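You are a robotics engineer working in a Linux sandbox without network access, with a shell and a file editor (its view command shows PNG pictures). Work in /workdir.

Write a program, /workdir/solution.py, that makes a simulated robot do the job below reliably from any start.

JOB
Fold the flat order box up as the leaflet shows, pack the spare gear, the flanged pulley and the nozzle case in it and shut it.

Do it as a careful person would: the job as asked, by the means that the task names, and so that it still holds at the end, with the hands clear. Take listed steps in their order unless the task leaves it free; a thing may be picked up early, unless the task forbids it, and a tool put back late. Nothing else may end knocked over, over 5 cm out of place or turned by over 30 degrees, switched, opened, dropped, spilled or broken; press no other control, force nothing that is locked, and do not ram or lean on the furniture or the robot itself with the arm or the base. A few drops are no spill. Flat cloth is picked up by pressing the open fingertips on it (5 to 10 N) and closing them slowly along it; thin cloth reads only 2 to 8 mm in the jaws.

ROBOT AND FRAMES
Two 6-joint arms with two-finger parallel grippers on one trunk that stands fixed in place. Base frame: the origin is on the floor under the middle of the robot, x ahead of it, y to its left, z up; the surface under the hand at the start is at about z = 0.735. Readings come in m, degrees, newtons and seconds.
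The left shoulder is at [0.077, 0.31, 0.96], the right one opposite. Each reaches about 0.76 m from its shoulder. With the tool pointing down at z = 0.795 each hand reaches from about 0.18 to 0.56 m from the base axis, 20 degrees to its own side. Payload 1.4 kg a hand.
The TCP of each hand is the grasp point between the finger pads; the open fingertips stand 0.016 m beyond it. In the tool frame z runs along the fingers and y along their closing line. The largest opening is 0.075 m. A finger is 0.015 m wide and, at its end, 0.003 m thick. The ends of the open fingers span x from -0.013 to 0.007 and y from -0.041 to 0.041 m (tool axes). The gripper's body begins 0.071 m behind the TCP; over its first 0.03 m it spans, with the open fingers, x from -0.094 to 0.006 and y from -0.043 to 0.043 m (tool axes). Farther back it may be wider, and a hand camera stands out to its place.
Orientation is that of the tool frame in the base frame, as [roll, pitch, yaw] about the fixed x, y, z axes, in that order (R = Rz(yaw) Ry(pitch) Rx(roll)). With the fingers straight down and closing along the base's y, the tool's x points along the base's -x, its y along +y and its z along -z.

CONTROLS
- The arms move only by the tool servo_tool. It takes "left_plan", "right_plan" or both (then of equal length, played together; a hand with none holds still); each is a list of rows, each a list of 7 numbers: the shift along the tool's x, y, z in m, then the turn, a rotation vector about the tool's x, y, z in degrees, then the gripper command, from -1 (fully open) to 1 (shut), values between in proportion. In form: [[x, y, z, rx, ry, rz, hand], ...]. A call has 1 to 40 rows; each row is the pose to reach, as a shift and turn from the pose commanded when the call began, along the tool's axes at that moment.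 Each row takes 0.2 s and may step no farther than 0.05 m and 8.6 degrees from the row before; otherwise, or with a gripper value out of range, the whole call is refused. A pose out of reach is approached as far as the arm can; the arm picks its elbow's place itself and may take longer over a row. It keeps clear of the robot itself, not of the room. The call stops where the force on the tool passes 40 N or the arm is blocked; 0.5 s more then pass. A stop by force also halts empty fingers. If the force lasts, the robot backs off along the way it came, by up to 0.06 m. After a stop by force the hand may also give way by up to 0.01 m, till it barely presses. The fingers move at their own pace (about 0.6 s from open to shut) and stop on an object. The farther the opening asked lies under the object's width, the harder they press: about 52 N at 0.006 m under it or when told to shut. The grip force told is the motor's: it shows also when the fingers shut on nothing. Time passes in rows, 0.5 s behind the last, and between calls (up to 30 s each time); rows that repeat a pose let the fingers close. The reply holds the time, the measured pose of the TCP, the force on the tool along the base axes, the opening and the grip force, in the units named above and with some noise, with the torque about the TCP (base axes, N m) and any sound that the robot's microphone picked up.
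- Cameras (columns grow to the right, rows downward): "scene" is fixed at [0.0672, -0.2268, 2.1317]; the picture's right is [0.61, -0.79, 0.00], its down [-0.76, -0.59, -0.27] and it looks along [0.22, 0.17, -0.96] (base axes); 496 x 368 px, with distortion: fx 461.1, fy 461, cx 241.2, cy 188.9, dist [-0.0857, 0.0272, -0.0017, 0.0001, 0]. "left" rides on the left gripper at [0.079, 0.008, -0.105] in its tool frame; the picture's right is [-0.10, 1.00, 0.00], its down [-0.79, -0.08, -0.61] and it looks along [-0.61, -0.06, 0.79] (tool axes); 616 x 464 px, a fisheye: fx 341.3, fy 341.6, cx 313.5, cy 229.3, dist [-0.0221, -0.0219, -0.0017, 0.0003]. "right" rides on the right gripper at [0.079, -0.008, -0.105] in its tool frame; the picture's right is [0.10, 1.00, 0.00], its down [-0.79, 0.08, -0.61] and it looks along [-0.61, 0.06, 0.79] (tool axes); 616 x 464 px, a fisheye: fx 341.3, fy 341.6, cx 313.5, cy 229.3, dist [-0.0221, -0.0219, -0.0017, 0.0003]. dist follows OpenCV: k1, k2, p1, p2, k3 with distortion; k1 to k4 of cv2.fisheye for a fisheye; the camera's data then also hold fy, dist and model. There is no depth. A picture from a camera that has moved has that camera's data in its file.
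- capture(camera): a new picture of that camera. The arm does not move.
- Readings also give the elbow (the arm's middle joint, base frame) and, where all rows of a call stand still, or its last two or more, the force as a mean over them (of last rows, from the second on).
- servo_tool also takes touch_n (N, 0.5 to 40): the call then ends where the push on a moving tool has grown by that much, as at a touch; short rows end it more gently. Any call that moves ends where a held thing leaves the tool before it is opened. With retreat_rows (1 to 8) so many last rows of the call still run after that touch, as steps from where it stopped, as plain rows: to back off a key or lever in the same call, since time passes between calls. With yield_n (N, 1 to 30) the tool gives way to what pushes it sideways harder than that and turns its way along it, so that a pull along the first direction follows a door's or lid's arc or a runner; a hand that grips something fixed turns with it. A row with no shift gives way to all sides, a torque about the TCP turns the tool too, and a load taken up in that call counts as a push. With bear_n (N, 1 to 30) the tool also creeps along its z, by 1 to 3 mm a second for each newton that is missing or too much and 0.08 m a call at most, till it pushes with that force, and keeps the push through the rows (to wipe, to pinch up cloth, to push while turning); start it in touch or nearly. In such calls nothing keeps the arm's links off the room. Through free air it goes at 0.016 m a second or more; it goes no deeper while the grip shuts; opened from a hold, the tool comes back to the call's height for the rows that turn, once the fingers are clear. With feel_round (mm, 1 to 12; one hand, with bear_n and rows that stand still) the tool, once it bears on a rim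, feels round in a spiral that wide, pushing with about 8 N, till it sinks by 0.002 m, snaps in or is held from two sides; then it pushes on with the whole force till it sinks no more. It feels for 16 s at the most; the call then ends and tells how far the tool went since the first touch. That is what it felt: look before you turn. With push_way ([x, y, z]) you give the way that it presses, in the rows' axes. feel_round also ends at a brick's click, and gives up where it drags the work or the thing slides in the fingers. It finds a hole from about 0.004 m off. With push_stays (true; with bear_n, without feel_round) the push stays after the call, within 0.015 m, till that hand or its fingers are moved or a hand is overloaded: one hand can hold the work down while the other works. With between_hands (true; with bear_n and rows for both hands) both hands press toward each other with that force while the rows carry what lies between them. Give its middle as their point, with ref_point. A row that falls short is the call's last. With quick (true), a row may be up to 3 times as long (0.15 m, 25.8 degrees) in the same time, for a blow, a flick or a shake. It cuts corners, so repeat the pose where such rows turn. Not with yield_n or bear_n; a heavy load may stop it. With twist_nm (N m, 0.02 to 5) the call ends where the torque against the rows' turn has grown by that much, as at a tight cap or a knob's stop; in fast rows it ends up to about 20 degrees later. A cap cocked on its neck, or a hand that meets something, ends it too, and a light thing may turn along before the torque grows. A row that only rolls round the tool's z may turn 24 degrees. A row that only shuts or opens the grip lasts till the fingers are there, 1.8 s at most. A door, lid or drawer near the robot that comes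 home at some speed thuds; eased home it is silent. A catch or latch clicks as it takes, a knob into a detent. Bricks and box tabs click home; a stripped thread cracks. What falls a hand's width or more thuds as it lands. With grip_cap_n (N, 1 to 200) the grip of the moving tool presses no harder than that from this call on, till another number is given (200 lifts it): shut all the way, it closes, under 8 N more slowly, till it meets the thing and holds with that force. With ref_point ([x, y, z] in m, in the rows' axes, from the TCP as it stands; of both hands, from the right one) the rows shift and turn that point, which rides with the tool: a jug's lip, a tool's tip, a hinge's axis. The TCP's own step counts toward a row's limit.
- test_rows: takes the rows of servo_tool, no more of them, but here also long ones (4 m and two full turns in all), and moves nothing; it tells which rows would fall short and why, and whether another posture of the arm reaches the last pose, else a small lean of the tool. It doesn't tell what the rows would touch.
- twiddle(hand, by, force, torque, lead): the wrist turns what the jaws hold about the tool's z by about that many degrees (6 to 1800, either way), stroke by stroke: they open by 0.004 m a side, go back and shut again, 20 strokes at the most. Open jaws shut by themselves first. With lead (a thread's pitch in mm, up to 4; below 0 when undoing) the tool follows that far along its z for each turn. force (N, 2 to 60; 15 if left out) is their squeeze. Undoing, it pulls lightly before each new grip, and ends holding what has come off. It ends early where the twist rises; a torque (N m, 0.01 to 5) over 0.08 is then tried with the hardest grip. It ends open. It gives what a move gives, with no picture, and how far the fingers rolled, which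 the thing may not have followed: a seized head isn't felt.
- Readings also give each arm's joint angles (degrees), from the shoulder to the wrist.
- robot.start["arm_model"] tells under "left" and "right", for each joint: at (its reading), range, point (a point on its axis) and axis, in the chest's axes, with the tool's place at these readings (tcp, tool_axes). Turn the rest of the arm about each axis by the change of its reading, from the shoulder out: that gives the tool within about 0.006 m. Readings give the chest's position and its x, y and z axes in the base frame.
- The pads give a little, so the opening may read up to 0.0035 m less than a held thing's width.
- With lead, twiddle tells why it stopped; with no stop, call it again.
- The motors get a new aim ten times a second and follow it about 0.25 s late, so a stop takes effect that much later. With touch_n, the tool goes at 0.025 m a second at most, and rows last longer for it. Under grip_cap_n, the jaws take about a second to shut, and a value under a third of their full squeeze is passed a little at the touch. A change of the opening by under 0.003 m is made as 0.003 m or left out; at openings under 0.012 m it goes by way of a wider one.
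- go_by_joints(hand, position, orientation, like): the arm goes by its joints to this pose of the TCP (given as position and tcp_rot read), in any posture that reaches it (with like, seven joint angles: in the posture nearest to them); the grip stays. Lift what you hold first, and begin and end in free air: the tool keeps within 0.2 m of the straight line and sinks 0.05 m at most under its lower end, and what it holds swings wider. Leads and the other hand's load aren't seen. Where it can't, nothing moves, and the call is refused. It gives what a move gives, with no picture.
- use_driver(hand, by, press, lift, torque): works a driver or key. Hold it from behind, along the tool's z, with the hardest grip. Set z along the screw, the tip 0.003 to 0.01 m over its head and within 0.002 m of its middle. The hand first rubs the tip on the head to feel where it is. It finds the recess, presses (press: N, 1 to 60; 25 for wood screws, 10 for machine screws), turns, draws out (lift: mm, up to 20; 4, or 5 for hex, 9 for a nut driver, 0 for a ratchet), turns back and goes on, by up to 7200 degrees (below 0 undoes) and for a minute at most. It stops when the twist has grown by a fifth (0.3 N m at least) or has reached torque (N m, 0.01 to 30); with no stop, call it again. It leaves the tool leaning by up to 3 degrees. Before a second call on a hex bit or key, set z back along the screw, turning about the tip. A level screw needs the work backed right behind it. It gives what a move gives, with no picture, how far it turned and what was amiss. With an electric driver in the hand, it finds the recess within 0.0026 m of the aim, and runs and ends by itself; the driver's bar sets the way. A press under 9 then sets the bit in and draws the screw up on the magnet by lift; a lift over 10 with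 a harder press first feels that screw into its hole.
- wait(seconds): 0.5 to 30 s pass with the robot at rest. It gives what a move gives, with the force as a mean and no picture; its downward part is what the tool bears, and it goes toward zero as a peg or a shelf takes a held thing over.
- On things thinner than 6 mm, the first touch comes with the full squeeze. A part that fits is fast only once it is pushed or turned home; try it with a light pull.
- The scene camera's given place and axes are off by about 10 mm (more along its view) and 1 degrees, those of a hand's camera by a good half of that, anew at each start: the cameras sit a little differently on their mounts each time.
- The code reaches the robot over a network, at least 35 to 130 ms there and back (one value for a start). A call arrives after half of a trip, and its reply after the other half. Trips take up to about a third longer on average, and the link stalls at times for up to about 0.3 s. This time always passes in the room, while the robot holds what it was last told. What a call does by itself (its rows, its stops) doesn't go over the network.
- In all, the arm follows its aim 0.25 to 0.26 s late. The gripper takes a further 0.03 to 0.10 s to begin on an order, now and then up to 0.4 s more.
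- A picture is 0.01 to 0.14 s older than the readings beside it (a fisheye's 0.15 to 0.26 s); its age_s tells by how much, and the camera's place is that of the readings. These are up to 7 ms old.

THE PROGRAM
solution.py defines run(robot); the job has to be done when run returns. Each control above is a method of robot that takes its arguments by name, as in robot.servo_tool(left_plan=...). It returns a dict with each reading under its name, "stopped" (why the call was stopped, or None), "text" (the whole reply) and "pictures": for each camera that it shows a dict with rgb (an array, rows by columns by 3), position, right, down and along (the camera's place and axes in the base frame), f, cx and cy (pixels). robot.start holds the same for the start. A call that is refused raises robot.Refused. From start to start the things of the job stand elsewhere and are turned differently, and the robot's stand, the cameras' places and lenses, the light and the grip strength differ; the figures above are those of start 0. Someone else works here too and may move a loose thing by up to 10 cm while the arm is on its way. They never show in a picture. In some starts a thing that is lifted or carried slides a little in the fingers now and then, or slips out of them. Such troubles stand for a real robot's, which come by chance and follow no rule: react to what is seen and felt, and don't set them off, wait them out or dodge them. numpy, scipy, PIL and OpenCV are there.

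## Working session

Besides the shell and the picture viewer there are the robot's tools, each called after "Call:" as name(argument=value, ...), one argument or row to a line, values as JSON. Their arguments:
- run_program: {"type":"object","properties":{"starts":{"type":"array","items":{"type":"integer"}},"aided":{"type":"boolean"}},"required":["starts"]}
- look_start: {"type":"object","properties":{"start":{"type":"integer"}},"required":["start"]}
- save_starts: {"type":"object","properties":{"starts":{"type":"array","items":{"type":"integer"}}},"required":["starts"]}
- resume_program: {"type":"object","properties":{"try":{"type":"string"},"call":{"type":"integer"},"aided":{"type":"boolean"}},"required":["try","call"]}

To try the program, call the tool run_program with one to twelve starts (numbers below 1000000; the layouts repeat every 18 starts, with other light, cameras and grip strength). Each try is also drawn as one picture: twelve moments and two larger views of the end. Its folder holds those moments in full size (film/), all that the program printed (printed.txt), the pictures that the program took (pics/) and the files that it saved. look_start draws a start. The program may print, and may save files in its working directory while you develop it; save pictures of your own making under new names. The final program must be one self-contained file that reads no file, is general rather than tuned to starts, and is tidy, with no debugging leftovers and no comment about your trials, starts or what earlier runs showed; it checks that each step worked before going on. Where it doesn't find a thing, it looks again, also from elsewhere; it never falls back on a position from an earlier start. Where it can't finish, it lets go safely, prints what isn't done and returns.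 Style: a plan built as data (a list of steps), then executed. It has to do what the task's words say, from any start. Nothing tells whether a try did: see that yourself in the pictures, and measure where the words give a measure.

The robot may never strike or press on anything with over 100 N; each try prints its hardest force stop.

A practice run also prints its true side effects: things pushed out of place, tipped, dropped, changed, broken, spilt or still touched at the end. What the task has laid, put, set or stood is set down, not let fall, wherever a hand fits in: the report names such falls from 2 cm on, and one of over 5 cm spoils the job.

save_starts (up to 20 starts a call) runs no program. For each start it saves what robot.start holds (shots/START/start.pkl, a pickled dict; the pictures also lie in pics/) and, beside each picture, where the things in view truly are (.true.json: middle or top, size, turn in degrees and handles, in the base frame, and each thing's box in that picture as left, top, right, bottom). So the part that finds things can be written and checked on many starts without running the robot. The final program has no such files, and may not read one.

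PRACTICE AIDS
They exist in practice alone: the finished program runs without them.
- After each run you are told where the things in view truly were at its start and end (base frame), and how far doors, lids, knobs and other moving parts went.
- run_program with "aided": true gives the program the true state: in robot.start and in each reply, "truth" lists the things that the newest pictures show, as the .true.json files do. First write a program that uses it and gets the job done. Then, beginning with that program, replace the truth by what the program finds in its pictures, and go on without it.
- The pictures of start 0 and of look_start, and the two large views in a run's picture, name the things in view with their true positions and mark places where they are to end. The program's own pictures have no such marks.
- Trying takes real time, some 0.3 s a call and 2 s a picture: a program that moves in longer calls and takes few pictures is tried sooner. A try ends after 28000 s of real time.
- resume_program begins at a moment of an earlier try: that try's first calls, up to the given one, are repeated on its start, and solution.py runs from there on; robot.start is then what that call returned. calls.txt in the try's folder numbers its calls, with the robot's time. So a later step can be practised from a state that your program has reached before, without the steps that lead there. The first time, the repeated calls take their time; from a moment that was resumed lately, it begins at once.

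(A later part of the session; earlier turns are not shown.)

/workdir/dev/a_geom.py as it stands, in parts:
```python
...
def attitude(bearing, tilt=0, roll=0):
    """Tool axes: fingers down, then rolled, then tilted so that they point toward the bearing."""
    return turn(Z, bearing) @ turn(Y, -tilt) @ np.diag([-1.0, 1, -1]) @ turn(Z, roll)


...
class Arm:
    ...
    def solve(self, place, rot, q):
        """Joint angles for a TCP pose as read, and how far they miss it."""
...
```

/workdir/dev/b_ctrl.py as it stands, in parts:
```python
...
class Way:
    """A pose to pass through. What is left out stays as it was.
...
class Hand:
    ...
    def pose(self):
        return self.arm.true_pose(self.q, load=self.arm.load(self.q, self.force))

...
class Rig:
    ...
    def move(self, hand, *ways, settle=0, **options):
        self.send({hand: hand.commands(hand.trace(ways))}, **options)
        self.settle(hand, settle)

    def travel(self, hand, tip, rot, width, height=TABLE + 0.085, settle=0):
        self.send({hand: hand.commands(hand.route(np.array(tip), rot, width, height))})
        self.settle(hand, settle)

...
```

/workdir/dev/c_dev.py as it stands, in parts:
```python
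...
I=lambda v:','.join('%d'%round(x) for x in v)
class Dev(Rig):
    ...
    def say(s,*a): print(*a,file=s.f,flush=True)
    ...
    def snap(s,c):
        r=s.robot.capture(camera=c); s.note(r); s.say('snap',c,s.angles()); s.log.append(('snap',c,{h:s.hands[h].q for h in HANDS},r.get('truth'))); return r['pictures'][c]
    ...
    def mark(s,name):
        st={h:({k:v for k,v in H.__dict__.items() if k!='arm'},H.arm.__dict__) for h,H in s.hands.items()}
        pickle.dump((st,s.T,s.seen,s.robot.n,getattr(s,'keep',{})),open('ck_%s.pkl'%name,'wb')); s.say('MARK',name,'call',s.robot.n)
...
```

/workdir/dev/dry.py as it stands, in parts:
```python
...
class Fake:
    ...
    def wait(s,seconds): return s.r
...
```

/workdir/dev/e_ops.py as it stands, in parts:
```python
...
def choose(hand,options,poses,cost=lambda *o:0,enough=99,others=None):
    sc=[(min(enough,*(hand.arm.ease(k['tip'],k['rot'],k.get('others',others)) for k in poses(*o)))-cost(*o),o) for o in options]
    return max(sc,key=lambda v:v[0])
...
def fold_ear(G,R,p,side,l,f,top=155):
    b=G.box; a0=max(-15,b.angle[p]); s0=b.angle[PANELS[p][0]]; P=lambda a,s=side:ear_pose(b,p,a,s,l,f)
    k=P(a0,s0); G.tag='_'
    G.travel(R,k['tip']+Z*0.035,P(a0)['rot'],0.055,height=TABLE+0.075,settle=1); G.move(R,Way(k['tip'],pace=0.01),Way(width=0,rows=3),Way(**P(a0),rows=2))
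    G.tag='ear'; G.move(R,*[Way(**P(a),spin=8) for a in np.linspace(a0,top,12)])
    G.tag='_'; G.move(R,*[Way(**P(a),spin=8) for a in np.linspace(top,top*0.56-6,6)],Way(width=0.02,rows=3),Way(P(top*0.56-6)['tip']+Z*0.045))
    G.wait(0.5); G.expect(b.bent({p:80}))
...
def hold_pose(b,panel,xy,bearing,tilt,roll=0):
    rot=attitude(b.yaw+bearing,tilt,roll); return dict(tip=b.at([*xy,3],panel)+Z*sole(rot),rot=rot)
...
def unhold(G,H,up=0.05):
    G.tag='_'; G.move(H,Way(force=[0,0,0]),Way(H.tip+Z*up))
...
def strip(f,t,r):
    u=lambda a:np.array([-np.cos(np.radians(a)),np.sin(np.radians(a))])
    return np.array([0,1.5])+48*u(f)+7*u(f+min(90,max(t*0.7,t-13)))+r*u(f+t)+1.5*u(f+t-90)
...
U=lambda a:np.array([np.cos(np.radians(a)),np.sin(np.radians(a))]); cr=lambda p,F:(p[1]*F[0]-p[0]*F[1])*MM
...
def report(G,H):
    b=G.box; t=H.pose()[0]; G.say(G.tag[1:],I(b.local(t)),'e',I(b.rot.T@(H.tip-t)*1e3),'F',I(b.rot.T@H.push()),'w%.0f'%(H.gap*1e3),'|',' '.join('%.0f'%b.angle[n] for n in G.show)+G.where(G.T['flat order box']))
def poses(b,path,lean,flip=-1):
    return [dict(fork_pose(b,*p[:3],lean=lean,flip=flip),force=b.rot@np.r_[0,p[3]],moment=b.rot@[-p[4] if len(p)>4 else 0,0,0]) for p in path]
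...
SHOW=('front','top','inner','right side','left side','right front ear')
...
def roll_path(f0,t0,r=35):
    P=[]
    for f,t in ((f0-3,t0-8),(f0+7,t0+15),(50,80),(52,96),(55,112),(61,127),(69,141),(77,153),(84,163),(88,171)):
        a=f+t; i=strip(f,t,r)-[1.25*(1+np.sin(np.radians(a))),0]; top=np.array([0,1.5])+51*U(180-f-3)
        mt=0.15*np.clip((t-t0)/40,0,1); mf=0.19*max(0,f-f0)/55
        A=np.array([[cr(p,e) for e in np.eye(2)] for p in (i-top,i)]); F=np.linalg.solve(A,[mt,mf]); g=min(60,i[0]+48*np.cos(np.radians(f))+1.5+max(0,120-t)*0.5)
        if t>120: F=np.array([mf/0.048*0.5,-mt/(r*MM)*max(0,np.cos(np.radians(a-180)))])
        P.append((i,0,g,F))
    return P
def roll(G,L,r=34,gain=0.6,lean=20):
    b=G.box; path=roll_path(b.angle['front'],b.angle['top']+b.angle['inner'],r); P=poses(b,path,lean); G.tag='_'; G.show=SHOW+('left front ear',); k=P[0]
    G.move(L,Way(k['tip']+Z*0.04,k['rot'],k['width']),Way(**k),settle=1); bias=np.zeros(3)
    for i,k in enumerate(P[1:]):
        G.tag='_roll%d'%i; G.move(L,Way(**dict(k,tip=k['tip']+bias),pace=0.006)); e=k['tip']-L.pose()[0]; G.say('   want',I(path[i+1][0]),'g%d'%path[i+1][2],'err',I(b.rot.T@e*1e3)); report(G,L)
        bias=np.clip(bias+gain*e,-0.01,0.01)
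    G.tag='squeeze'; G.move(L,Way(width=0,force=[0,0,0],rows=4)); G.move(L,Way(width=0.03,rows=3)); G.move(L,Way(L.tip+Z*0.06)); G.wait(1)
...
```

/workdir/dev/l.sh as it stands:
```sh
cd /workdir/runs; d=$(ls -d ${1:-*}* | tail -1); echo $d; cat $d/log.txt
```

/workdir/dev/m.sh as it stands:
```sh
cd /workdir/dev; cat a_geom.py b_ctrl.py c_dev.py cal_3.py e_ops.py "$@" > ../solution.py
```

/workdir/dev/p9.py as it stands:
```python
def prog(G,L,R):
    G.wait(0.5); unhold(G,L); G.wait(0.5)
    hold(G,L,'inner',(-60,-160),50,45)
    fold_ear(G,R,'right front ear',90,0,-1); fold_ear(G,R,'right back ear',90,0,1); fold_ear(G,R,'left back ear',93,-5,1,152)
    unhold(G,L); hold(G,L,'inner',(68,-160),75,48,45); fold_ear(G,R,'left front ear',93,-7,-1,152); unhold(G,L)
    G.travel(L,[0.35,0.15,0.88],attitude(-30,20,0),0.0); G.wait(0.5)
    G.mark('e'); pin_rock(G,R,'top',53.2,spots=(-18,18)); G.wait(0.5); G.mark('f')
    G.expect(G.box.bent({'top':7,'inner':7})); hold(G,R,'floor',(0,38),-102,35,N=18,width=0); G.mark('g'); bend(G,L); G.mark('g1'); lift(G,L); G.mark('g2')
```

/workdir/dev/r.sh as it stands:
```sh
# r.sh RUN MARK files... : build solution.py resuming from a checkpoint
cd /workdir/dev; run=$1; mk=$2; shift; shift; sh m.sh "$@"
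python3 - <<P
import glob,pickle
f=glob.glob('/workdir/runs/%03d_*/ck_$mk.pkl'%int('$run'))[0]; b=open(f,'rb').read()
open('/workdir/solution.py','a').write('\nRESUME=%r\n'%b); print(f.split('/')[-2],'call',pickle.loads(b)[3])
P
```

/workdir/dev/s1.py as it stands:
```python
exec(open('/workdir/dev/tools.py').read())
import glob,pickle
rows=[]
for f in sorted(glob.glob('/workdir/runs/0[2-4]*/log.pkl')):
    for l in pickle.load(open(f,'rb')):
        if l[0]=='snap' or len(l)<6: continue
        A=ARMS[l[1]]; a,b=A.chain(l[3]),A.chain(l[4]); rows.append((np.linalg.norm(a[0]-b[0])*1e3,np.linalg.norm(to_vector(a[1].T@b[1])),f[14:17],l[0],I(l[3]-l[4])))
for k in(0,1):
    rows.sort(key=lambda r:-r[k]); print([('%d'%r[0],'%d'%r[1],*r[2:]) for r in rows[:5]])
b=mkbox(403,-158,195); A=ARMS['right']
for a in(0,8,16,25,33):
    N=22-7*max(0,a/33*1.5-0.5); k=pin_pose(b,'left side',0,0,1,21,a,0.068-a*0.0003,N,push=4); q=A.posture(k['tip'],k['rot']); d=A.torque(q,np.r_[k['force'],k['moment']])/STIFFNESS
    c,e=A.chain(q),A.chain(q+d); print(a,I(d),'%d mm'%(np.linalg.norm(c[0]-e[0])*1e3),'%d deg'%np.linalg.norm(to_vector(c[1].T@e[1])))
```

```bash
cd /workdir; sed -i "s/a0=max(-15,b.angle\[p\])/a0=max(-4,b.angle[p])/; s/P(a0)\['rot'\],0.055,height/P(a0)['rot'],min(0.075,0.03+0.002*(a0-b.angle[p])),height/" dev/e_ops.py; sh dev/r.sh 53 d p9.py; python3 dev/dry.py | tail
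```

```text
053_start3 call 100
dry run: calls 60
#pin top 25.0 -18 0 1
```

Call:
resume_program(
  try="053_start3",
  call=100,
  aided=true,
)

```text
start 3: the program ran to its end; ended at 403 s after 66 calls; force stops 0; side effects: order box is still touched; picture: runs/054_start3/film.png
truly, at the start (base frame, m): flat order box middle [0.489, -0.182, 0.736], turned 177.0 degrees; spare gear middle [0.403, 0.12, 0.754], turned -78.0 degrees; flat order box inside top [0.489, -0.184, 0.738], turned 177.0 degrees; flanged pulley middle [0.484, 0.138, 0.754], turned -78.0 degrees; nozzle case middle [0.565, 0.156, 0.754], turned -74.0 degrees; flat order box right side middle [0.373, -0.176, 0.736], turned to 0.0 degrees (shut 90.0, open 0.0); flat order box right front ear middle [0.379, -0.074, 0.736], turned to -0.0 degrees (shut 90.0, open 0.0); flat order box right back ear middle [0.368, -0.276, 0.736], turned to 0.0 degrees (shut 90.0, open 0.0); flat order box front wall middle [0.494, -0.082, 0.736], turned to -0.0 degrees (shut 90.0, open 0.0); flat order box wall top middle [0.496, -0.054, 0.736], turned to -0.0 degrees (shut 90.0, open 0.0); flat order box inner wall middle [0.497, -0.028, 0.736], turned to 0.0 degrees (shut 90.0, open 0.0); flat order box back wall middle [0.483, -0.283, 0.736], turned to -0.0 degrees (shut 90.0, open 0.0); flat order box right lid wing middle [0.373, -0.376, 0.736], turned to 0.0 degrees (shut 90.0, open 0.0); flat order box lid middle [0.478, -0.378, 0.736], turned to 0.0 degrees (shut 90.0, open 0.0); flat order box left side middle [0.604, -0.189, 0.736], turned to 0.0 degrees (shut 90.0, open 0.0); flat order box left front ear middle [0.61, -0.087, 0.736], turned to -0.0 degrees (shut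 90.0, open 0.0)
truly, at the end (base frame, m): flat order box middle [0.4, -0.158, 0.736], turned -167.0 degrees; spare gear middle [0.403, 0.12, 0.754], turned -78.0 degrees; flat order box inside top [0.4, -0.159, 0.738], turned -167.0 degrees; flanged pulley middle [0.484, 0.138, 0.754], turned -78.0 degrees; nozzle case middle [0.565, 0.156, 0.754], turned -74.0 degrees; flat order box inner wall middle [0.373, -0.045, 0.797], turned to 0.8 degrees (shut 90.0, open 0.0); flat order box back wall middle [0.423, -0.256, 0.736], turned to 0.1 degrees (shut 90.0, open 0.0); flat order box right back ear middle [0.352, -0.249, 0.763], turned to 79.8 degrees (shut 90.0, open 0.0); flat order box left back ear middle [0.484, -0.219, 0.763], turned to 77.2 degrees (shut 90.0, open 0.0); flat order box wall top middle [0.373, -0.047, 0.77], turned to 46.6 degrees (shut 90.0, open 0.0); flat order box front wall middle [0.378, -0.065, 0.752], turned to 38.7 degrees (shut 90.0, open 0.0); flat order box right side middle [0.308, -0.18, 0.76], turned to 83.2 degrees (shut 90.0, open 0.0); flat order box left side middle [0.491, -0.136, 0.761], turned to 84.4 degrees (shut 90.0, open 0.0); flat order box right front ear middle [0.318, -0.097, 0.764], turned to 79.9 degrees (shut 90.0, open 0.0); flat order box left front ear middle [0.445, -0.066, 0.763], turned to 79.4 degrees (shut 90.0, open 0.0); flat order box lid middle [0.446, -0.349, 0.737], turned to -0.1 degrees (shut 90.0, open 0.0)
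truly, parts that move: flat order box right side turns from 90 (shut) to 0 (open) degrees: 0 at the start, 0 to 150.2 on the way, 83.2 at the end; flat order box right front ear turns from 90 (shut) to 0 (open) degrees: -0 at the start, -31.8 to 154.1 on the way, 79.9 at the end; flat order box right back ear turns from 90 (shut) to 0 (open) degrees: 0 at the start, -32.2 to 154.4 on the way, 79.8 at the end; flat order box front wall turns from 90 (shut) to 0 (open) degrees: -0 at the start, -0.2 to 67.4 on the way, 38.7 at the end; flat order box wall top turns from 90 (shut) to 0 (open) degrees: -0 at the start, -0.2 to 118.9 on the way, 46.6 at the end; flat order box inner wall turns from 90 (shut) to 0 (open) degrees: 0 at the start, -4.1 to 14.6 on the way, 0.8 at the end; flat order box back wall turns from 90 (shut) to 0 (open) degrees: -0 at the start, -1 to 0.2 on the way, 0.1 at the end; flat order box right lid wing turns from 90 (shut) to 0 (open) degrees: 0 at the start, 0 to 0 on the way, 0 at the end
```

```bash
cd /workdir; sh dev/l.sh | grep -v "^shut\|^grip\|^rel\|^ear" | cut -c1-130
```

```text
054_start3
wait rs=88 rfe=-15 rbe=-15 ls=94 lfe=-36 @402,-154,736 195 t0
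wait rs=88 rfe=-15 rbe=-15 ls=94 lfe=-36 @402,-154,737 195 t0
hold l -59,-158,11 e -1,-2,-4 F -0.5,0.1,-9.8 w0 rs=88 rfe=-15 rbe=-15 ls=94 lfe=-36
wait rs=88 rfe=80 rbe=-15 ls=94 lfe=-36 lbe=-36 @402,-154,737 195 t0
wait rs=88 rfe=80 rbe=80 lfe=-36
wait rbe=80 ls=92 lfe=-35 lbe=78
hold l 67,-158,11 e 1,-2,-4 F -0.5,2.6,-12.9 w0 rs=88 rfe=80 rbe=80 ls=92 lbe=78
wait rs=88 rfe=80 rbe=80 ls=92 lfe=78 lbe=78 @399,-156,737 193 t0
wait rs=88 rfe=80 rbe=80 ls=92 lfe=78 lbe=78
MARK e call 136
#pin top 25.0 -18 0 1
rock r 16,-141,23 e 3,1,-2 F -0.5,5.1,-12.4 w57 rs=88 rfe=80 rbe=80 wt=26 iw=15 ls=92 lfe=78 lbe=77 @400,-157,737 193 t0
wait rs=88 rfe=80 rbe=80 wt=7 ls=92 lfe=78 lbe=77
MARK f call 144
hold r -3,37,8 e 3,1,-3 F -0.1,0.4,-18.8 w0 rs=88 rfe=80 rbe=80 wt=7 ls=92 lfe=78 lbe=77 @400,-157,736 193 t0
MARK g call 146
bend0 -1,-175,14 e 1,-1,1 F 1,4,2 w0 | 1 12 4 88 92 80
bend2 -1,-169,31 e 1,6,4 F 0,6,1 w0 | 4 21 11 88 91 80 @400,-158,736 193 t0
bend4 -2,-120,42 e 2,-16,-6 F 0,3,-1 w0 | 3 90 12 88 91 80
bend6 -3,-102,36 e 2,-10,-4 F 0,3,-1 w0 | 6 119 12 88 91 80
bend8 -2,-116,35 e 2,-7,-3 F 0,1,1 w0 | -0 105 7 88 91 80
bend10 1,-158,29 e -1,0,3 F 0,0,1 w0 | -0 62 3 88 91 80
MARK g1 call 158
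lift0 2,-123,59 e -2,-1,-1 F 0,1,6 w2 | 32 50 -1 87 87 80
lift2 1,-94,78 e -1,-6,-2 F 0,3,6 w2 | 67 27 -4 83 84 86
lift4 0,-95,79 e 0,-9,-5 F -1,2,0 w2 | 67 26 -3 83 84 85
lift6 0,-114,65 e 0,-2,-1 F 0,0,1 w2 | 39 50 1 83 84 80
lift6 1,-118,101 e -1,2,3 F 0,0,3 w40 | 39 47 1 83 84 80
MARK g2 call 166
```

```bash
cd /workdir; python3 - <<'E'
s=open('dev/e_ops.py').read()
s=s.replace("((f0-3,t0-8),(f0+7,t0+15),(50,80),(52,96),(55,112),(61,127),(69,141),(77,153),(84,163),(88,171))","((f0-3,t0-8),(f0+11,t0+10),(62,70),(70,85),(74,100),(76,115),(78,130),(81,145),(85,158),(88,170))")
open('dev/e_ops.py','w').write(s)
E
cat > dev/p9.py <<'E'
def prog(G,L,R):
    G.wait(0.5); roll(G,L); G.mark('h'); G.snap('left')
E
python3 dev/s1.py >/dev/null; sh dev/r.sh 54 g2 p9.py
```

```text
054_start3 call 166
```

Call:
resume_program(
  try="054_start3",
  call=166,
  aided=true,
)

```text
start 3: the program ran to its end; ended at 425 s after 17 calls; force stops 0; side effects: order box is still touched; order box inner is still touched; picture: runs/055_start3/film.png
truly, at the start (base frame, m): flat order box middle [0.489, -0.182, 0.736], turned 177.0 degrees; spare gear middle [0.403, 0.12, 0.754], turned -78.0 degrees; flat order box inside top [0.489, -0.184, 0.738], turned 177.0 degrees; flanged pulley middle [0.484, 0.138, 0.754], turned -78.0 degrees; nozzle case middle [0.565, 0.156, 0.754], turned -74.0 degrees; flat order box right side middle [0.373, -0.176, 0.736], turned to 0.0 degrees (shut 90.0, open 0.0); flat order box right front ear middle [0.379, -0.074, 0.736], turned to -0.0 degrees (shut 90.0, open 0.0); flat order box right back ear middle [0.368, -0.276, 0.736], turned to 0.0 degrees (shut 90.0, open 0.0); flat order box front wall middle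 [0.494, -0.082, 0.736], turned to -0.0 degrees (shut 90.0, open 0.0); flat order box wall top middle [0.496, -0.054, 0.736], turned to -0.0 degrees (shut 90.0, open 0.0); flat order box inner wall middle [0.497, -0.028, 0.736], turned to 0.0 degrees (shut 90.0, open 0.0); flat order box back wall middle [0.483, -0.283, 0.736], turned to -0.0 degrees (shut 90.0, open 0.0); flat order box right lid wing middle [0.373, -0.376, 0.736], turned to 0.0 degrees (shut 90.0, open 0.0); flat order box lid middle [0.478, -0.378, 0.736], turned to 0.0 degrees (shut 90.0, open 0.0); flat order box left side middle [0.604, -0.189, 0.736], turned to 0.0 degrees (shut 90.0, open 0.0); flat order box left front ear middle [0.61, -0.087, 0.736], turned to -0.0 degrees (shut 90.0, open 0.0)
truly, at the end (base frame, m): flat order box middle [0.4, -0.158, 0.736], turned -167.0 degrees; spare gear middle [0.403, 0.12, 0.754], turned -78.0 degrees; flat order box inside top [0.4, -0.16, 0.738], turned -167.0 degrees; flanged pulley middle [0.484, 0.138, 0.754], turned -78.0 degrees; nozzle case middle [0.565, 0.156, 0.754], turned -74.0 degrees; flat order box inner wall middle [0.384, -0.09, 0.791], turned to 33.2 degrees (shut 90.0, open 0.0); flat order box wall top middle [0.378, -0.066, 0.783], turned to 67.9 degrees (shut 90.0, open 0.0); flat order box front wall middle [0.38, -0.073, 0.758], turned to 64.6 degrees (shut 90.0, open 0.0); flat order box back wall middle [0.423, -0.256, 0.736], turned to 0.1 degrees (shut 90.0, open 0.0); flat order box right back ear middle [0.354, -0.249, 0.761], turned to 79.8 degrees (shut 90.0, open 0.0); flat order box left back ear middle [0.482, -0.22, 0.76], turned to 77.2 degrees (shut 90.0, open 0.0); flat order box right front ear middle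 [0.321, -0.1, 0.761], turned to 87.4 degrees (shut 90.0, open 0.0); flat order box left front ear middle [0.443, -0.072, 0.76], turned to 88.4 degrees (shut 90.0, open 0.0); flat order box right side middle [0.31, -0.179, 0.761], turned to 88.4 degrees (shut 90.0, open 0.0); flat order box left side middle [0.489, -0.137, 0.761], turned to 90.6 degrees (shut 90.0, open 0.0); flat order box lid middle [0.446, -0.349, 0.737], turned to -0.1 degrees (shut 90.0, open 0.0)
truly, parts that move: flat order box right side turns from 90 (shut) to 0 (open) degrees: 0 at the start, 0 to 91.7 on the way, 88.4 at the end; flat order box right front ear turns from 90 (shut) to 0 (open) degrees: -0 at the start, -14.6 to 154.1 on the way, 87.4 at the end; flat order box right back ear turns from 90 (shut) to 0 (open) degrees: 0 at the start, -14.9 to 154.4 on the way, 79.8 at the end; flat order box front wall turns from 90 (shut) to 0 (open) degrees: -0 at the start, -0.2 to 90.5 on the way, 64.6 at the end; flat order box wall top turns from 90 (shut) to 0 (open) degrees: -0 at the start, -0.2 to 118.9 on the way, 67.9 at the end; flat order box inner wall turns from 90 (shut) to 0 (open) degrees: 0 at the start, -4.1 to 57.4 on the way, 33.2 at the end; flat order box back wall turns from 90 (shut) to 0 (open) degrees: -0 at the start, -1 to 0.2 on the way, 0.1 at the end; flat order box right lid wing turns from 90 (shut) to 0 (open) degrees: 0 at the start, 0 to 0 on the way, 0 at the end
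```

```bash
cd /workdir; sh dev/l.sh | cut -c1-130
```

```text
055_start3
wait rs=83 rfe=80 rbe=80 fw=39 wt=47 ls=84 lfe=79 lbe=77 @400,-158,736 193 t0
   want -24,78 g39 err -1,2,3
roll0 1,-122,75 e -1,2,3 F 0,0,1 w39 | 50 53 2 82 83 81 82
   want 0,76 g49 err 0,1,3
roll1 0,-102,74 e 0,2,4 F 0,1,0 w50 | 63 70 2 82 83 84 84
   want 18,67 g52 err 0,5,1
roll2 0,-90,66 e -1,6,4 F 0,1,-2 w52 | 70 84 4 82 83 89 87
   want 26,55 g50 err 0,-2,-4
roll3 0,-74,58 e 0,2,0 F 0,0,-3 w49 | 84 86 6 87 87 104 99
   want 28,45 g43 err 0,-2,-6
roll4 0,-68,50 e 0,1,-4 F 0,1,-4 w45 | 88 95 6 92 90 101 90
   want 27,35 g38 err 0,-3,-14
roll5 0,-66,49 e 0,-1,-16 F -1,3,-10 w39 | 88 95 8 92 90 101 90
   want 24,27 g32 err 0,-7,-21
roll6 0,-62,47 e 0,-7,-31 F -3,4,-16 w33 | 88 94 10 92 90 101 90
   want 19,20 g25 err 1,-6,-27
roll7 -1,-64,47 e 1,-10,-37 F -3,4,-13 w28 | 88 92 13 92 90 100 90
   want 14,17 g17 err 1,-4,-30
roll8 -1,-67,47 e 2,-11,-40 F -3,4,-12 w22 | 88 88 23 92 90 99 90
squeeze l -2,-71,46 e 2,-7,-40 F -2.5,2.4,-10.8 w10 rs=91 rfe=90 rbe=80 fw=90 wt=98 iw=57 ls=91 lfe=91 lbe=77
squeeze l -2,-71,50 e 3,-8,-44 F -2.8,2.8,-12.2 w30 rs=90 rfe=89 rbe=80 fw=81 wt=81 iw=33 ls=91 lfe=89 lbe=77
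squeeze l 0,-83,63 e 1,5,4 F 0.9,-0.7,5.2 w30 rs=88 rfe=88 rbe=80 fw=65 wt=68 iw=33 ls=91 lfe=88 lbe=77
wait rs=88 rfe=87 rbe=80 fw=65 wt=68 iw=33 ls=91 lfe=88 lbe=77
MARK h call 182
snap left rs=88 rfe=87 rbe=80 fw=65 wt=68 iw=33 ls=91 lfe=88 lbe=77
```

```bash
cd /workdir; cat >> dev/e_ops.py <<'E'
def roll_path(f0,t0,r=38):
    P=[]
    for f,t in ((f0-3,t0-8),(f0+11,t0+10),(62,70),(72,82),(82,90)):
        a=f+t; i=strip(f,t,r)-[1.25*(1+np.sin(np.radians(a))),0]; top=np.array([0,1.5])+51*U(180-f-3)
        mt=0.14*np.clip((t-t0)/45,0,1); mf=0.19*max(0,f-f0)/55
        F=np.linalg.solve([[cr(p,e) for e in np.eye(2)] for p in (i-top,i)],[mt,mf]); P.append((i,0,48,F))
    for phi,Fz in((5,5),(15,8),(30,9),(45,7),(60,5),(75,3),(84,1)):
        i=np.array([7,49.5])+r*U(-phi)+1.5*U(90-phi); P.append((i,0,i[0]+1.5,(2,-Fz)))
    return P
def roll(G,L,r=38,gain=0.5,lean=20):
    b=G.box; path=roll_path(b.angle['front'],b.angle['top']+b.angle['inner'],r); P=poses(b,path,lean); G.tag='_'; G.show=SHOW+('left front ear',); k=P[0]
    G.move(L,Way(k['tip']+Z*0.04,k['rot'],k['width']),Way(**k),settle=1); bias=np.zeros(3)
    for i,k in enumerate(P[1:]):
        G.tag='_roll%d'%i; G.move(L,Way(**dict(k,tip=k['tip']+bias),pace=0.006)); e=k['tip']-L.pose()[0]; G.say('   want',I(path[i+1][0]),'g%d'%path[i+1][2],'err',I(b.rot.T@e*1e3)); report(G,L)
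        bias=np.clip(bias+gain*e,-0.01,0.01)*([1,1,1] if i<3 else [0,0,1])
    G.tag='squeeze'; G.move(L,Way(width=0,force=[0,0,0],rows=4)); G.move(L,Way(width=0.03,rows=3)); G.move(L,Way(L.tip+Z*0.08)); G.wait(1)
E
sh dev/r.sh 54 g2 p9.py
```

```text
054_start3 call 166
```

Call:
resume_program(
  try="054_start3",
  call=166,
  aided=true,
)

```text
start 3: the program ran to its end; ended at 427 s after 20 calls; force stops 0; side effects: none; picture: runs/056_start3/film.png
truly, at the start (base frame, m): flat order box middle [0.489, -0.182, 0.736], turned 177.0 degrees; spare gear middle [0.403, 0.12, 0.754], turned -78.0 degrees; flat order box inside top [0.489, -0.184, 0.738], turned 177.0 degrees; flanged pulley middle [0.484, 0.138, 0.754], turned -78.0 degrees; nozzle case middle [0.565, 0.156, 0.754], turned -74.0 degrees; flat order box right side middle [0.373, -0.176, 0.736], turned to 0.0 degrees (shut 90.0, open 0.0); flat order box right front ear middle [0.379, -0.074, 0.736], turned to -0.0 degrees (shut 90.0, open 0.0); flat order box right back ear middle [0.368, -0.276, 0.736], turned to 0.0 degrees (shut 90.0, open 0.0); flat order box front wall middle [0.494, -0.082, 0.736], turned to -0.0 degrees (shut 90.0, open 0.0); flat order box wall top middle [0.496, -0.054, 0.736], turned to -0.0 degrees (shut 90.0, open 0.0); flat order box inner wall middle [0.497, -0.028, 0.736], turned to 0.0 degrees (shut 90.0, open 0.0); flat order box back wall middle [0.483, -0.283, 0.736], turned to -0.0 degrees (shut 90.0, open 0.0); flat order box right lid wing middle [0.373, -0.376, 0.736], turned to 0.0 degrees (shut 90.0, open 0.0); flat order box lid middle [0.478, -0.378, 0.736], turned to 0.0 degrees (shut 90.0, open 0.0); flat order box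 left side middle [0.604, -0.189, 0.736], turned to 0.0 degrees (shut 90.0, open 0.0); flat order box left front ear middle [0.61, -0.087, 0.736], turned to -0.0 degrees (shut 90.0, open 0.0)
truly, at the end (base frame, m): flat order box middle [0.4, -0.154, 0.737], turned -167.0 degrees; spare gear middle [0.403, 0.12, 0.754], turned -78.0 degrees; flat order box inside top [0.401, -0.156, 0.738], turned -167.0 degrees; flanged pulley middle [0.484, 0.138, 0.754], turned -78.0 degrees; nozzle case middle [0.565, 0.156, 0.754], turned -74.0 degrees; flat order box inner wall middle [0.381, -0.072, 0.79], turned to 57.3 degrees (shut 90.0, open 0.0); flat order box back wall middle [0.423, -0.252, 0.737], turned to -0.0 degrees (shut 90.0, open 0.0); flat order box right back ear middle [0.353, -0.245, 0.761], turned to 79.6 degrees (shut 90.0, open 0.0); flat order box left back ear middle [0.481, -0.217, 0.76], turned to 77.0 degrees (shut 90.0, open 0.0); flat order box wall top middle [0.377, -0.05, 0.777], turned to 47.6 degrees (shut 90.0, open 0.0); flat order box front wall middle [0.38, -0.065, 0.755], turned to 50.9 degrees (shut 90.0, open 0.0); flat order box right front ear middle [0.322, -0.095, 0.762], turned to 85.6 degrees (shut 90.0, open 0.0); flat order box left front ear middle [0.444, -0.067, 0.76], turned to 87.3 degrees (shut 90.0, open 0.0); flat order box right side middle [0.31, -0.175, 0.761], turned to 87.9 degrees (shut 90.0, open 0.0); flat order box left side middle [0.489, -0.134, 0.761], turned to 90.1 degrees (shut 90.0, open 0.0); flat order box lid middle [0.444, -0.345, 0.736], turned to 0.0 degrees (shut 90.0, open 0.0)
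truly, parts that move: flat order box right side turns from 90 (shut) to 0 (open) degrees: 0 at the start, 0 to 90.3 on the way, 87.9 at the end; flat order box right front ear turns from 90 (shut) to 0 (open) degrees: -0 at the start, -0 to 104.8 on the way, 85.6 at the end; flat order box right back ear turns from 90 (shut) to 0 (open) degrees: 0 at the start, 0 to 79.8 on the way, 79.6 at the end; flat order box front wall turns from 90 (shut) to 0 (open) degrees: -0 at the start, -0 to 90.5 on the way, 50.9 at the end; flat order box wall top turns from 90 (shut) to 0 (open) degrees: -0 at the start, -0 to 98.4 on the way, 47.6 at the end; flat order box inner wall turns from 90 (shut) to 0 (open) degrees: 0 at the start, 0 to 110.8 on the way, 57.3 at the end; flat order box back wall turns from 90 (shut) to 0 (open) degrees: -0 at the start, -0.1 to 0.1 on the way, -0 at the end; flat order box right lid wing turns from 90 (shut) to 0 (open) degrees: 0 at the start, 0 to 0 on the way, 0 at the end
```

```bash
cd /workdir; sh dev/l.sh | cut -c1-130
```

```text
056_start3
wait rs=83 rfe=80 rbe=80 fw=39 wt=47 ls=84 lfe=79 lbe=77 @400,-158,736 193 t0
   want -23,82 g48 err -1,2,2
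roll0 1,-126,80 e -1,2,2 F 0,0,2 w48 | 49 54 1 82 83 81 81
   want 3,79 g48 err 0,1,1
roll1 0,-99,78 e -1,2,2 F 0,0,1 w48 | 62 68 2 82 83 84 84
   want 22,70 g48 err 0,2,1
roll2 0,-80,69 e -1,4,3 F 1,0,1 w48 | 74 80 4 82 83 90 87
   want 36,58 g48 err 0,1,-1
roll3 0,-66,60 e -1,4,1 F 1,0,0 w48 | 87 82 6 86 87 105 99
   want 45,48 g46 err -1,-1,4
roll4 1,-54,43 e -1,-1,6 F 0,1,-2 w48 | 90 97 9 90 90 92 90
   want 44,41 g45 err -1,-2,4
roll5 1,-53,37 e -1,-2,7 F 0,1,-6 w45 | 90 98 17 90 90 90 90
   want 41,32 g42 err -2,-2,7
roll6 2,-55,25 e -2,-2,13 F 0,1,-6 w42 | 90 98 34 90 90 90 90
   want 35,24 g36 err -2,-1,1
roll7 2,-59,23 e -2,-1,10 F 0,1,-2 w35 | 90 98 43 90 90 90 90
   want 27,17 g28 err -2,-1,-4
roll8 2,-62,21 e -2,-1,5 F 0,1,-2 w29 | 89 97 53 90 90 90 90
   want 18,13 g19 err -2,-3,-8
roll9 2,-66,21 e -2,-3,0 F -1,2,-5 w22 | 89 96 64 90 90 90 90 @400,-159,736 193 t0
   want 12,12 g13 err 0,-5,-9
roll10 1,-68,21 e 0,-5,-5 F -1,2,-2 w16 | 90 79 87 90 90 90 90 @401,-160,736 193 t0
squeeze l 2,-72,20 e 0,-2,-5 F -0.7,-0.1,-0.6 w9 rs=90 rfe=90 rbe=80 fw=90 wt=69 iw=111 ls=90 lfe=90 lbe=77 @402,-160,737 193 t0
squeeze l 0,-64,21 e 2,-5,-6 F -0.3,-0.6,-0.2 w30 rs=90 rfe=89 rbe=80 fw=87 wt=70 iw=82 ls=90 lfe=90 lbe=77 @401,-156,736 193 t0
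squeeze l 0,-68,92 e 1,0,4 F 0.0,-0.3,1.8 w30 rs=88 rfe=86 rbe=80 fw=51 wt=48 iw=57 ls=90 lfe=87 lbe=77 @400,-154,737 193 t0
wait rs=88 rfe=86 rbe=80 fw=51 wt=48 iw=57 ls=90 lfe=87 lbe=77
MARK h call 185
snap left rs=88 rfe=86 rbe=80 fw=51 wt=48 iw=57 ls=90 lfe=87 lbe=77
```

```bash
cd /workdir; python3 - <<'E'
s=open('dev/e_ops.py').read()
i=s.rindex("    G.tag='squeeze'")
s=s[:i]+'''    G.mark('h0'); G.tag='squeeze'
    for cap in(25,14,9,6): G.move(L,Way(width=0,force=[0,0,-2],rows=5),grip_cap_n=cap); G.say('grip',G.reply['left_grasp_force'])
    G.mark('h1'); G.move(L,Way(width=0.03,force=[0,0,0],rows=3),grip_cap_n=200); G.move(L,Way(L.tip+Z*0.08)); G.wait(1)
'''
open('dev/e_ops.py','w').write(s)
E
sh dev/r.sh 54 g2 p9.py
```

```text
054_start3 call 166
```

Call:
resume_program(
  try="054_start3",
  call=166,
  aided=true,
)

```text
start 3: the program ran to its end; ended at 431 s after 22 calls; force stops 0; side effects: order box is still touched; picture: runs/057_start3/film.png
truly, at the start (base frame, m): flat order box middle [0.489, -0.182, 0.736], turned 177.0 degrees; spare gear middle [0.403, 0.12, 0.754], turned -78.0 degrees; flat order box inside top [0.489, -0.184, 0.738], turned 177.0 degrees; flanged pulley middle [0.484, 0.138, 0.754], turned -78.0 degrees; nozzle case middle [0.565, 0.156, 0.754], turned -74.0 degrees; flat order box right side middle [0.373, -0.176, 0.736], turned to 0.0 degrees (shut 90.0, open 0.0); flat order box right front ear middle [0.379, -0.074, 0.736], turned to -0.0 degrees (shut 90.0, open 0.0); flat order box right back ear middle [0.368, -0.276, 0.736], turned to 0.0 degrees (shut 90.0, open 0.0); flat order box front wall middle [0.494, -0.082, 0.736], turned to -0.0 degrees (shut 90.0, open 0.0);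 flat order box wall top middle [0.496, -0.054, 0.736], turned to -0.0 degrees (shut 90.0, open 0.0); flat order box inner wall middle [0.497, -0.028, 0.736], turned to 0.0 degrees (shut 90.0, open 0.0); flat order box back wall middle [0.483, -0.283, 0.736], turned to -0.0 degrees (shut 90.0, open 0.0); flat order box right lid wing middle [0.373, -0.376, 0.736], turned to 0.0 degrees (shut 90.0, open 0.0); flat order box lid middle [0.478, -0.378, 0.736], turned to 0.0 degrees (shut 90.0, open 0.0); flat order box left side middle [0.604, -0.189, 0.736], turned to 0.0 degrees (shut 90.0, open 0.0); flat order box left front ear middle [0.61, -0.087, 0.736], turned to -0.0 degrees (shut 90.0, open 0.0)
truly, at the end (base frame, m): flat order box middle [0.4, -0.158, 0.736], turned -167.0 degrees; spare gear middle [0.403, 0.12, 0.754], turned -78.0 degrees; flat order box inside top [0.401, -0.16, 0.738], turned -167.0 degrees; flanged pulley middle [0.484, 0.138, 0.754], turned -78.0 degrees; nozzle case middle [0.565, 0.156, 0.754], turned -74.0 degrees; flat order box wall top middle [0.383, -0.087, 0.785], turned to 79.9 degrees (shut 90.0, open 0.0); flat order box back wall middle [0.424, -0.256, 0.736], turned to 0.1 degrees (shut 90.0, open 0.0); flat order box right back ear middle [0.355, -0.249, 0.761], turned to 79.8 degrees (shut 90.0, open 0.0); flat order box inner wall middle [0.384, -0.09, 0.762], turned to 99.1 degrees (shut 90.0, open 0.0); flat order box left back ear middle [0.482, -0.22, 0.76], turned to 77.2 degrees (shut 90.0, open 0.0); flat order box front wall middle [0.382, -0.083, 0.761], turned to 89.5 degrees (shut 90.0, open 0.0); flat order box right front ear middle [0.322, -0.101, 0.761], turned to 89.6 degrees (shut 90.0, open 0.0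); flat order box right side middle [0.311, -0.18, 0.761], turned to 88.7 degrees (shut 90.0, open 0.0); flat order box left front ear middle [0.444, -0.072, 0.761], turned to 89.6 degrees (shut 90.0, open 0.0); flat order box left side middle [0.489, -0.137, 0.761], turned to 90.0 degrees (shut 90.0, open 0.0); flat order box lid middle [0.446, -0.349, 0.737], turned to -0.1 degrees (shut 90.0, open 0.0)
truly, parts that move: flat order box right side turns from 90 (shut) to 0 (open) degrees: 0 at the start, 0 to 90 on the way, 88.7 at the end; flat order box right front ear turns from 90 (shut) to 0 (open) degrees: -0 at the start, -0 to 105 on the way, 89.6 at the end; flat order box right back ear turns from 90 (shut) to 0 (open) degrees: 0 at the start, 0 to 79.8 on the way, 79.8 at the end; flat order box front wall turns from 90 (shut) to 0 (open) degrees: -0 at the start, -0 to 90.5 on the way, 89.5 at the end; flat order box wall top turns from 90 (shut) to 0 (open) degrees: -0 at the start, -0 to 98.5 on the way, 79.9 at the end; flat order box inner wall turns from 90 (shut) to 0 (open) degrees: 0 at the start, 0 to 100.2 on the way, 99.1 at the end; flat order box back wall turns from 90 (shut) to 0 (open) degrees: -0 at the start, -0 to 0.2 on the way, 0.1 at the end; flat order box right lid wing turns from 90 (shut) to 0 (open) degrees: 0 at the start, 0 to 0 on the way, 0 at the end
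```

```bash
cd /workdir; sh dev/l.sh | tail -19 | cut -c1-150
```

```text
   want 18,13 g19 err -2,-2,-7
roll9 2,-66,21 e -2,-2,-1 F -1,2,-4 w21 | 90 91 68 90 90 90 90
   want 12,12 g13 err -2,-3,-9
roll10 2,-68,20 e -2,-3,-6 F -1,2,-3 w16 | 90 77 89 90 90 90 90
MARK h0 call 180
squeeze l 1,-69,21 e -1,-2,-7 F -0.7,-0.4,-2.4 w16 rs=89 rfe=90 rbe=80 fw=90 wt=77 iw=91 ls=90 lfe=90 lbe=77
grip 22.4
squeeze l 1,-69,20 e -1,-2,-6 F -0.8,-0.3,-2.7 w16 rs=89 rfe=90 rbe=80 fw=90 wt=77 iw=92 ls=90 lfe=90 lbe=77
grip 15.8
squeeze l 1,-69,20 e -1,-2,-6 F -0.8,-0.3,-2.6 w16 rs=89 rfe=90 rbe=80 fw=89 wt=77 iw=92 ls=90 lfe=90 lbe=77
grip 11.2
squeeze l 1,-69,20 e -1,-2,-6 F -0.9,-0.2,-3.0 w16 rs=89 rfe=90 rbe=80 fw=89 wt=78 iw=90 ls=90 lfe=90 lbe=77
grip 7.0
MARK h1 call 184
squeeze l 0,-72,20 e 0,1,-6 F -0.5,0.1,-0.5 w30 rs=89 rfe=90 rbe=80 fw=90 wt=79 iw=100 ls=90 lfe=90 lbe=77
squeeze l 0,-74,89 e 0,3,5 F 0.0,-0.2,2.7 w30 rs=89 rfe=90 rbe=80 fw=90 wt=80 iw=100 ls=90 lfe=90 lbe=77
wait rs=89 rfe=90 rbe=80 fw=90 wt=80 iw=99 ls=90 lfe=90 lbe=77
MARK h call 187
snap left rs=89 rfe=90 rbe=80 fw=90 wt=80 iw=99 ls=90 lfe=90 lbe=77
```

```bash
cd /workdir; cat >> dev/e_ops.py <<'E'
def seat(G,L,x=0,N=20):
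    b=G.box; m,(be,ti,ro)=choose(L,product((0,180),(0,10,20),(-90,90)),lambda *o:[hold_pose(b,'floor',(x,-72),*o)],lambda be,ti,ro:ti*0.3,20); G.say('#seat',m,be,ti,ro)
    k=hold_pose(b,'floor',(x,-72),be,ti,ro); t=k['tip']+Z*0.049; G.tag='_'; G.travel(L,t+Z*0.01,k['rot'],0,settle=2); G.tag='seat'; G.move(L,Way(t,pace=0.004),Way(force=[0,0,-8]))
    G.move(L,Way(force=[0,0,-15],rows=3)); G.move(L,Way(force=[0,0,-N-5],rows=3)); G.move(L,Way(force=[0,0,0]),Way(t+Z*0.03))
E
cat > dev/p9.py <<'E'
def prog(G,L,R):
    G.wait(0.5); unhold(G,R,0.07); G.travel(R,[0.38,-0.3,0.86],attitude(0,0,0),0); seat(G,L); G.say(G.reply['text']); G.wait(2); G.mark('i'); G.snap('left')
E
sh dev/r.sh 57 h p9.py; python3 dev/dry.py; ls runs/057_start3/pics | tail -4
```

```text
057_start3 call 187
call 1 apart 18
dry run: calls 9
#seat 14.0 180 20 90
237_left.json
237_left.png
```

Call:
resume_program(
  try="057_start3",
  call=187,
  aided=true,
)

```text
start 3: the program ran to its end; ended at 455 s after 12 calls; force stops 0; side effects: none; picture: runs/058_start3/film.png
truly, at the start (base frame, m): flat order box middle [0.489, -0.182, 0.736], turned 177.0 degrees; spare gear middle [0.403, 0.12, 0.754], turned -78.0 degrees; flat order box inside top [0.489, -0.184, 0.738], turned 177.0 degrees; flanged pulley middle [0.484, 0.138, 0.754], turned -78.0 degrees; nozzle case middle [0.565, 0.156, 0.754], turned -74.0 degrees; flat order box right side middle [0.373, -0.176, 0.736], turned to 0.0 degrees (shut 90.0, open 0.0); flat order box right front ear middle [0.379, -0.074, 0.736], turned to -0.0 degrees (shut 90.0, open 0.0); flat order box right back ear middle [0.368, -0.276, 0.736], turned to 0.0 degrees (shut 90.0, open 0.0); flat order box front wall middle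 [0.494, -0.082, 0.736], turned to -0.0 degrees (shut 90.0, open 0.0); flat order box wall top middle [0.496, -0.054, 0.736], turned to -0.0 degrees (shut 90.0, open 0.0); flat order box inner wall middle [0.497, -0.028, 0.736], turned to 0.0 degrees (shut 90.0, open 0.0); flat order box back wall middle [0.483, -0.283, 0.736], turned to -0.0 degrees (shut 90.0, open 0.0); flat order box right lid wing middle [0.373, -0.376, 0.736], turned to 0.0 degrees (shut 90.0, open 0.0); flat order box lid middle [0.478, -0.378, 0.736], turned to 0.0 degrees (shut 90.0, open 0.0); flat order box left side middle [0.604, -0.189, 0.736], turned to 0.0 degrees (shut 90.0, open 0.0); flat order box left front ear middle [0.61, -0.087, 0.736], turned to -0.0 degrees (shut 90.0, open 0.0)
truly, at the end (base frame, m): flat order box middle [0.4, -0.158, 0.737], turned -167.0 degrees; spare gear middle [0.403, 0.12, 0.754], turned -78.0 degrees; flat order box inside top [0.401, -0.16, 0.738], turned -167.0 degrees; flanged pulley middle [0.484, 0.138, 0.754], turned -78.0 degrees; nozzle case middle [0.565, 0.156, 0.754], turned -74.0 degrees; flat order box wall top middle [0.383, -0.087, 0.785], turned to 89.9 degrees (shut 90.0, open 0.0); flat order box front wall middle [0.382, -0.083, 0.761], turned to 89.4 degrees (shut 90.0, open 0.0); flat order box inner wall middle [0.384, -0.09, 0.761], turned to 89.3 degrees (shut 90.0, open 0.0); flat order box right front ear middle [0.322, -0.101, 0.761], turned to 89.6 degrees (shut 90.0, open 0.0); flat order box right back ear middle [0.355, -0.249, 0.761], turned to 79.8 degrees (shut 90.0, open 0.0); flat order box right side middle [0.311, -0.179, 0.761], turned to 89.2 degrees (shut 90.0, open 0.0); flat order box left side middle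 [0.489, -0.137, 0.761], turned to 90.0 degrees (shut 90.0, open 0.0); flat order box back wall middle [0.424, -0.256, 0.737], turned to -0.1 degrees (shut 90.0, open 0.0); flat order box lid middle [0.446, -0.349, 0.736], turned to 0.1 degrees (shut 90.0, open 0.0); flat order box right lid wing middle [0.344, -0.376, 0.737], turned to 0.0 degrees (shut 90.0, open 0.0); flat order box left back ear middle [0.482, -0.22, 0.761], turned to 77.1 degrees (shut 90.0, open 0.0)
truly, parts that move: flat order box right side turns from 90 (shut) to 0 (open) degrees: 0 at the start, 0 to 90 on the way, 89.2 at the end; flat order box right front ear turns from 90 (shut) to 0 (open) degrees: -0 at the start, -0 to 105 on the way, 89.6 at the end; flat order box right back ear turns from 90 (shut) to 0 (open) degrees: 0 at the start, 0 to 79.8 on the way, 79.8 at the end; flat order box front wall turns from 90 (shut) to 0 (open) degrees: -0 at the start, -0 to 90.5 on the way, 89.4 at the end; flat order box wall top turns from 90 (shut) to 0 (open) degrees: -0 at the start, -0 to 98.5 on the way, 89.9 at the end; flat order box inner wall turns from 90 (shut) to 0 (open) degrees: 0 at the start, 0 to 100.2 on the way, 89.3 at the end; flat order box back wall turns from 90 (shut) to 0 (open) degrees: -0 at the start, -0.1 to 0.2 on the way, -0.1 at the end; flat order box right lid wing turns from 90 (shut) to 0 (open) degrees: 0 at the start, 0 to 0 on the way, 0 at the end
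```

```bash
cd /workdir; sh dev/l.sh | grep -v "^left_\|^right_\|^chest" | cut -c1-150; ls runs/058_start3/pics
```

```text
058_start3
wait rs=89 rfe=90 rbe=80 fw=90 wt=80 iw=99 ls=90 lfe=90 lbe=77 @400,-158,736 193 t0
#seat 14.0 180 20 90
seat l -1,-70,55 e 1,-2,-2 F -0.7,-0.0,-11.0 w0 rs=89 rfe=90 rbe=80 fw=90 wt=82 iw=97 ls=90 lfe=90
   !! ['heard: click, click']
seat l -1,-70,56 e 1,-2,-4 F -0.8,-0.1,-18.5 w0 rs=89 rfe=90 rbe=80 fw=90 wt=88 iw=92 ls=90 lfe=90
seat l -1,-70,57 e 1,-2,-4 F -0.8,-0.0,-28.4 w0 rs=89 rfe=90 rbe=80 fw=90 wt=90 iw=89 ls=90 lfe=90
seat l 0,-75,77 e 0,3,6 F 0.2,0.0,1.4 w0 rs=89 rfe=90 rbe=80 fw=89 wt=90 iw=89 ls=90 lfe=90 @400,-158,737 193 t0
time: 452.8
left joints allow a turn about the tool's z of: [100.0, -140.0]
wait rs=89 rfe=90 rbe=80 fw=89 wt=90 iw=89 ls=90 lfe=90
MARK i call 198
snap left rs=89 rfe=90 rbe=80 fw=89 wt=90 iw=89 ls=90 lfe=90
250_left.json
250_left.png
```

```bash
cd /workdir; python3 -c "
import cv2,glob
a=cv2.imread('runs/058_start3/pics/250_left.png'); f=sorted(glob.glob('runs/058_start3/film/*')); print(f[-3:]); b=cv2.imread(f[-1]); b=cv2.resize(b,(int(b.shape[1]*464/b.shape[0]),464)); cv2.imwrite('/tmp/v.png',cv2.hconcat([a,b]))"
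```

```text
['runs/058_start3/film/09_445s.png', 'runs/058_start3/film/10_455s.png', 'runs/058_start3/film/11_455s.png']
```

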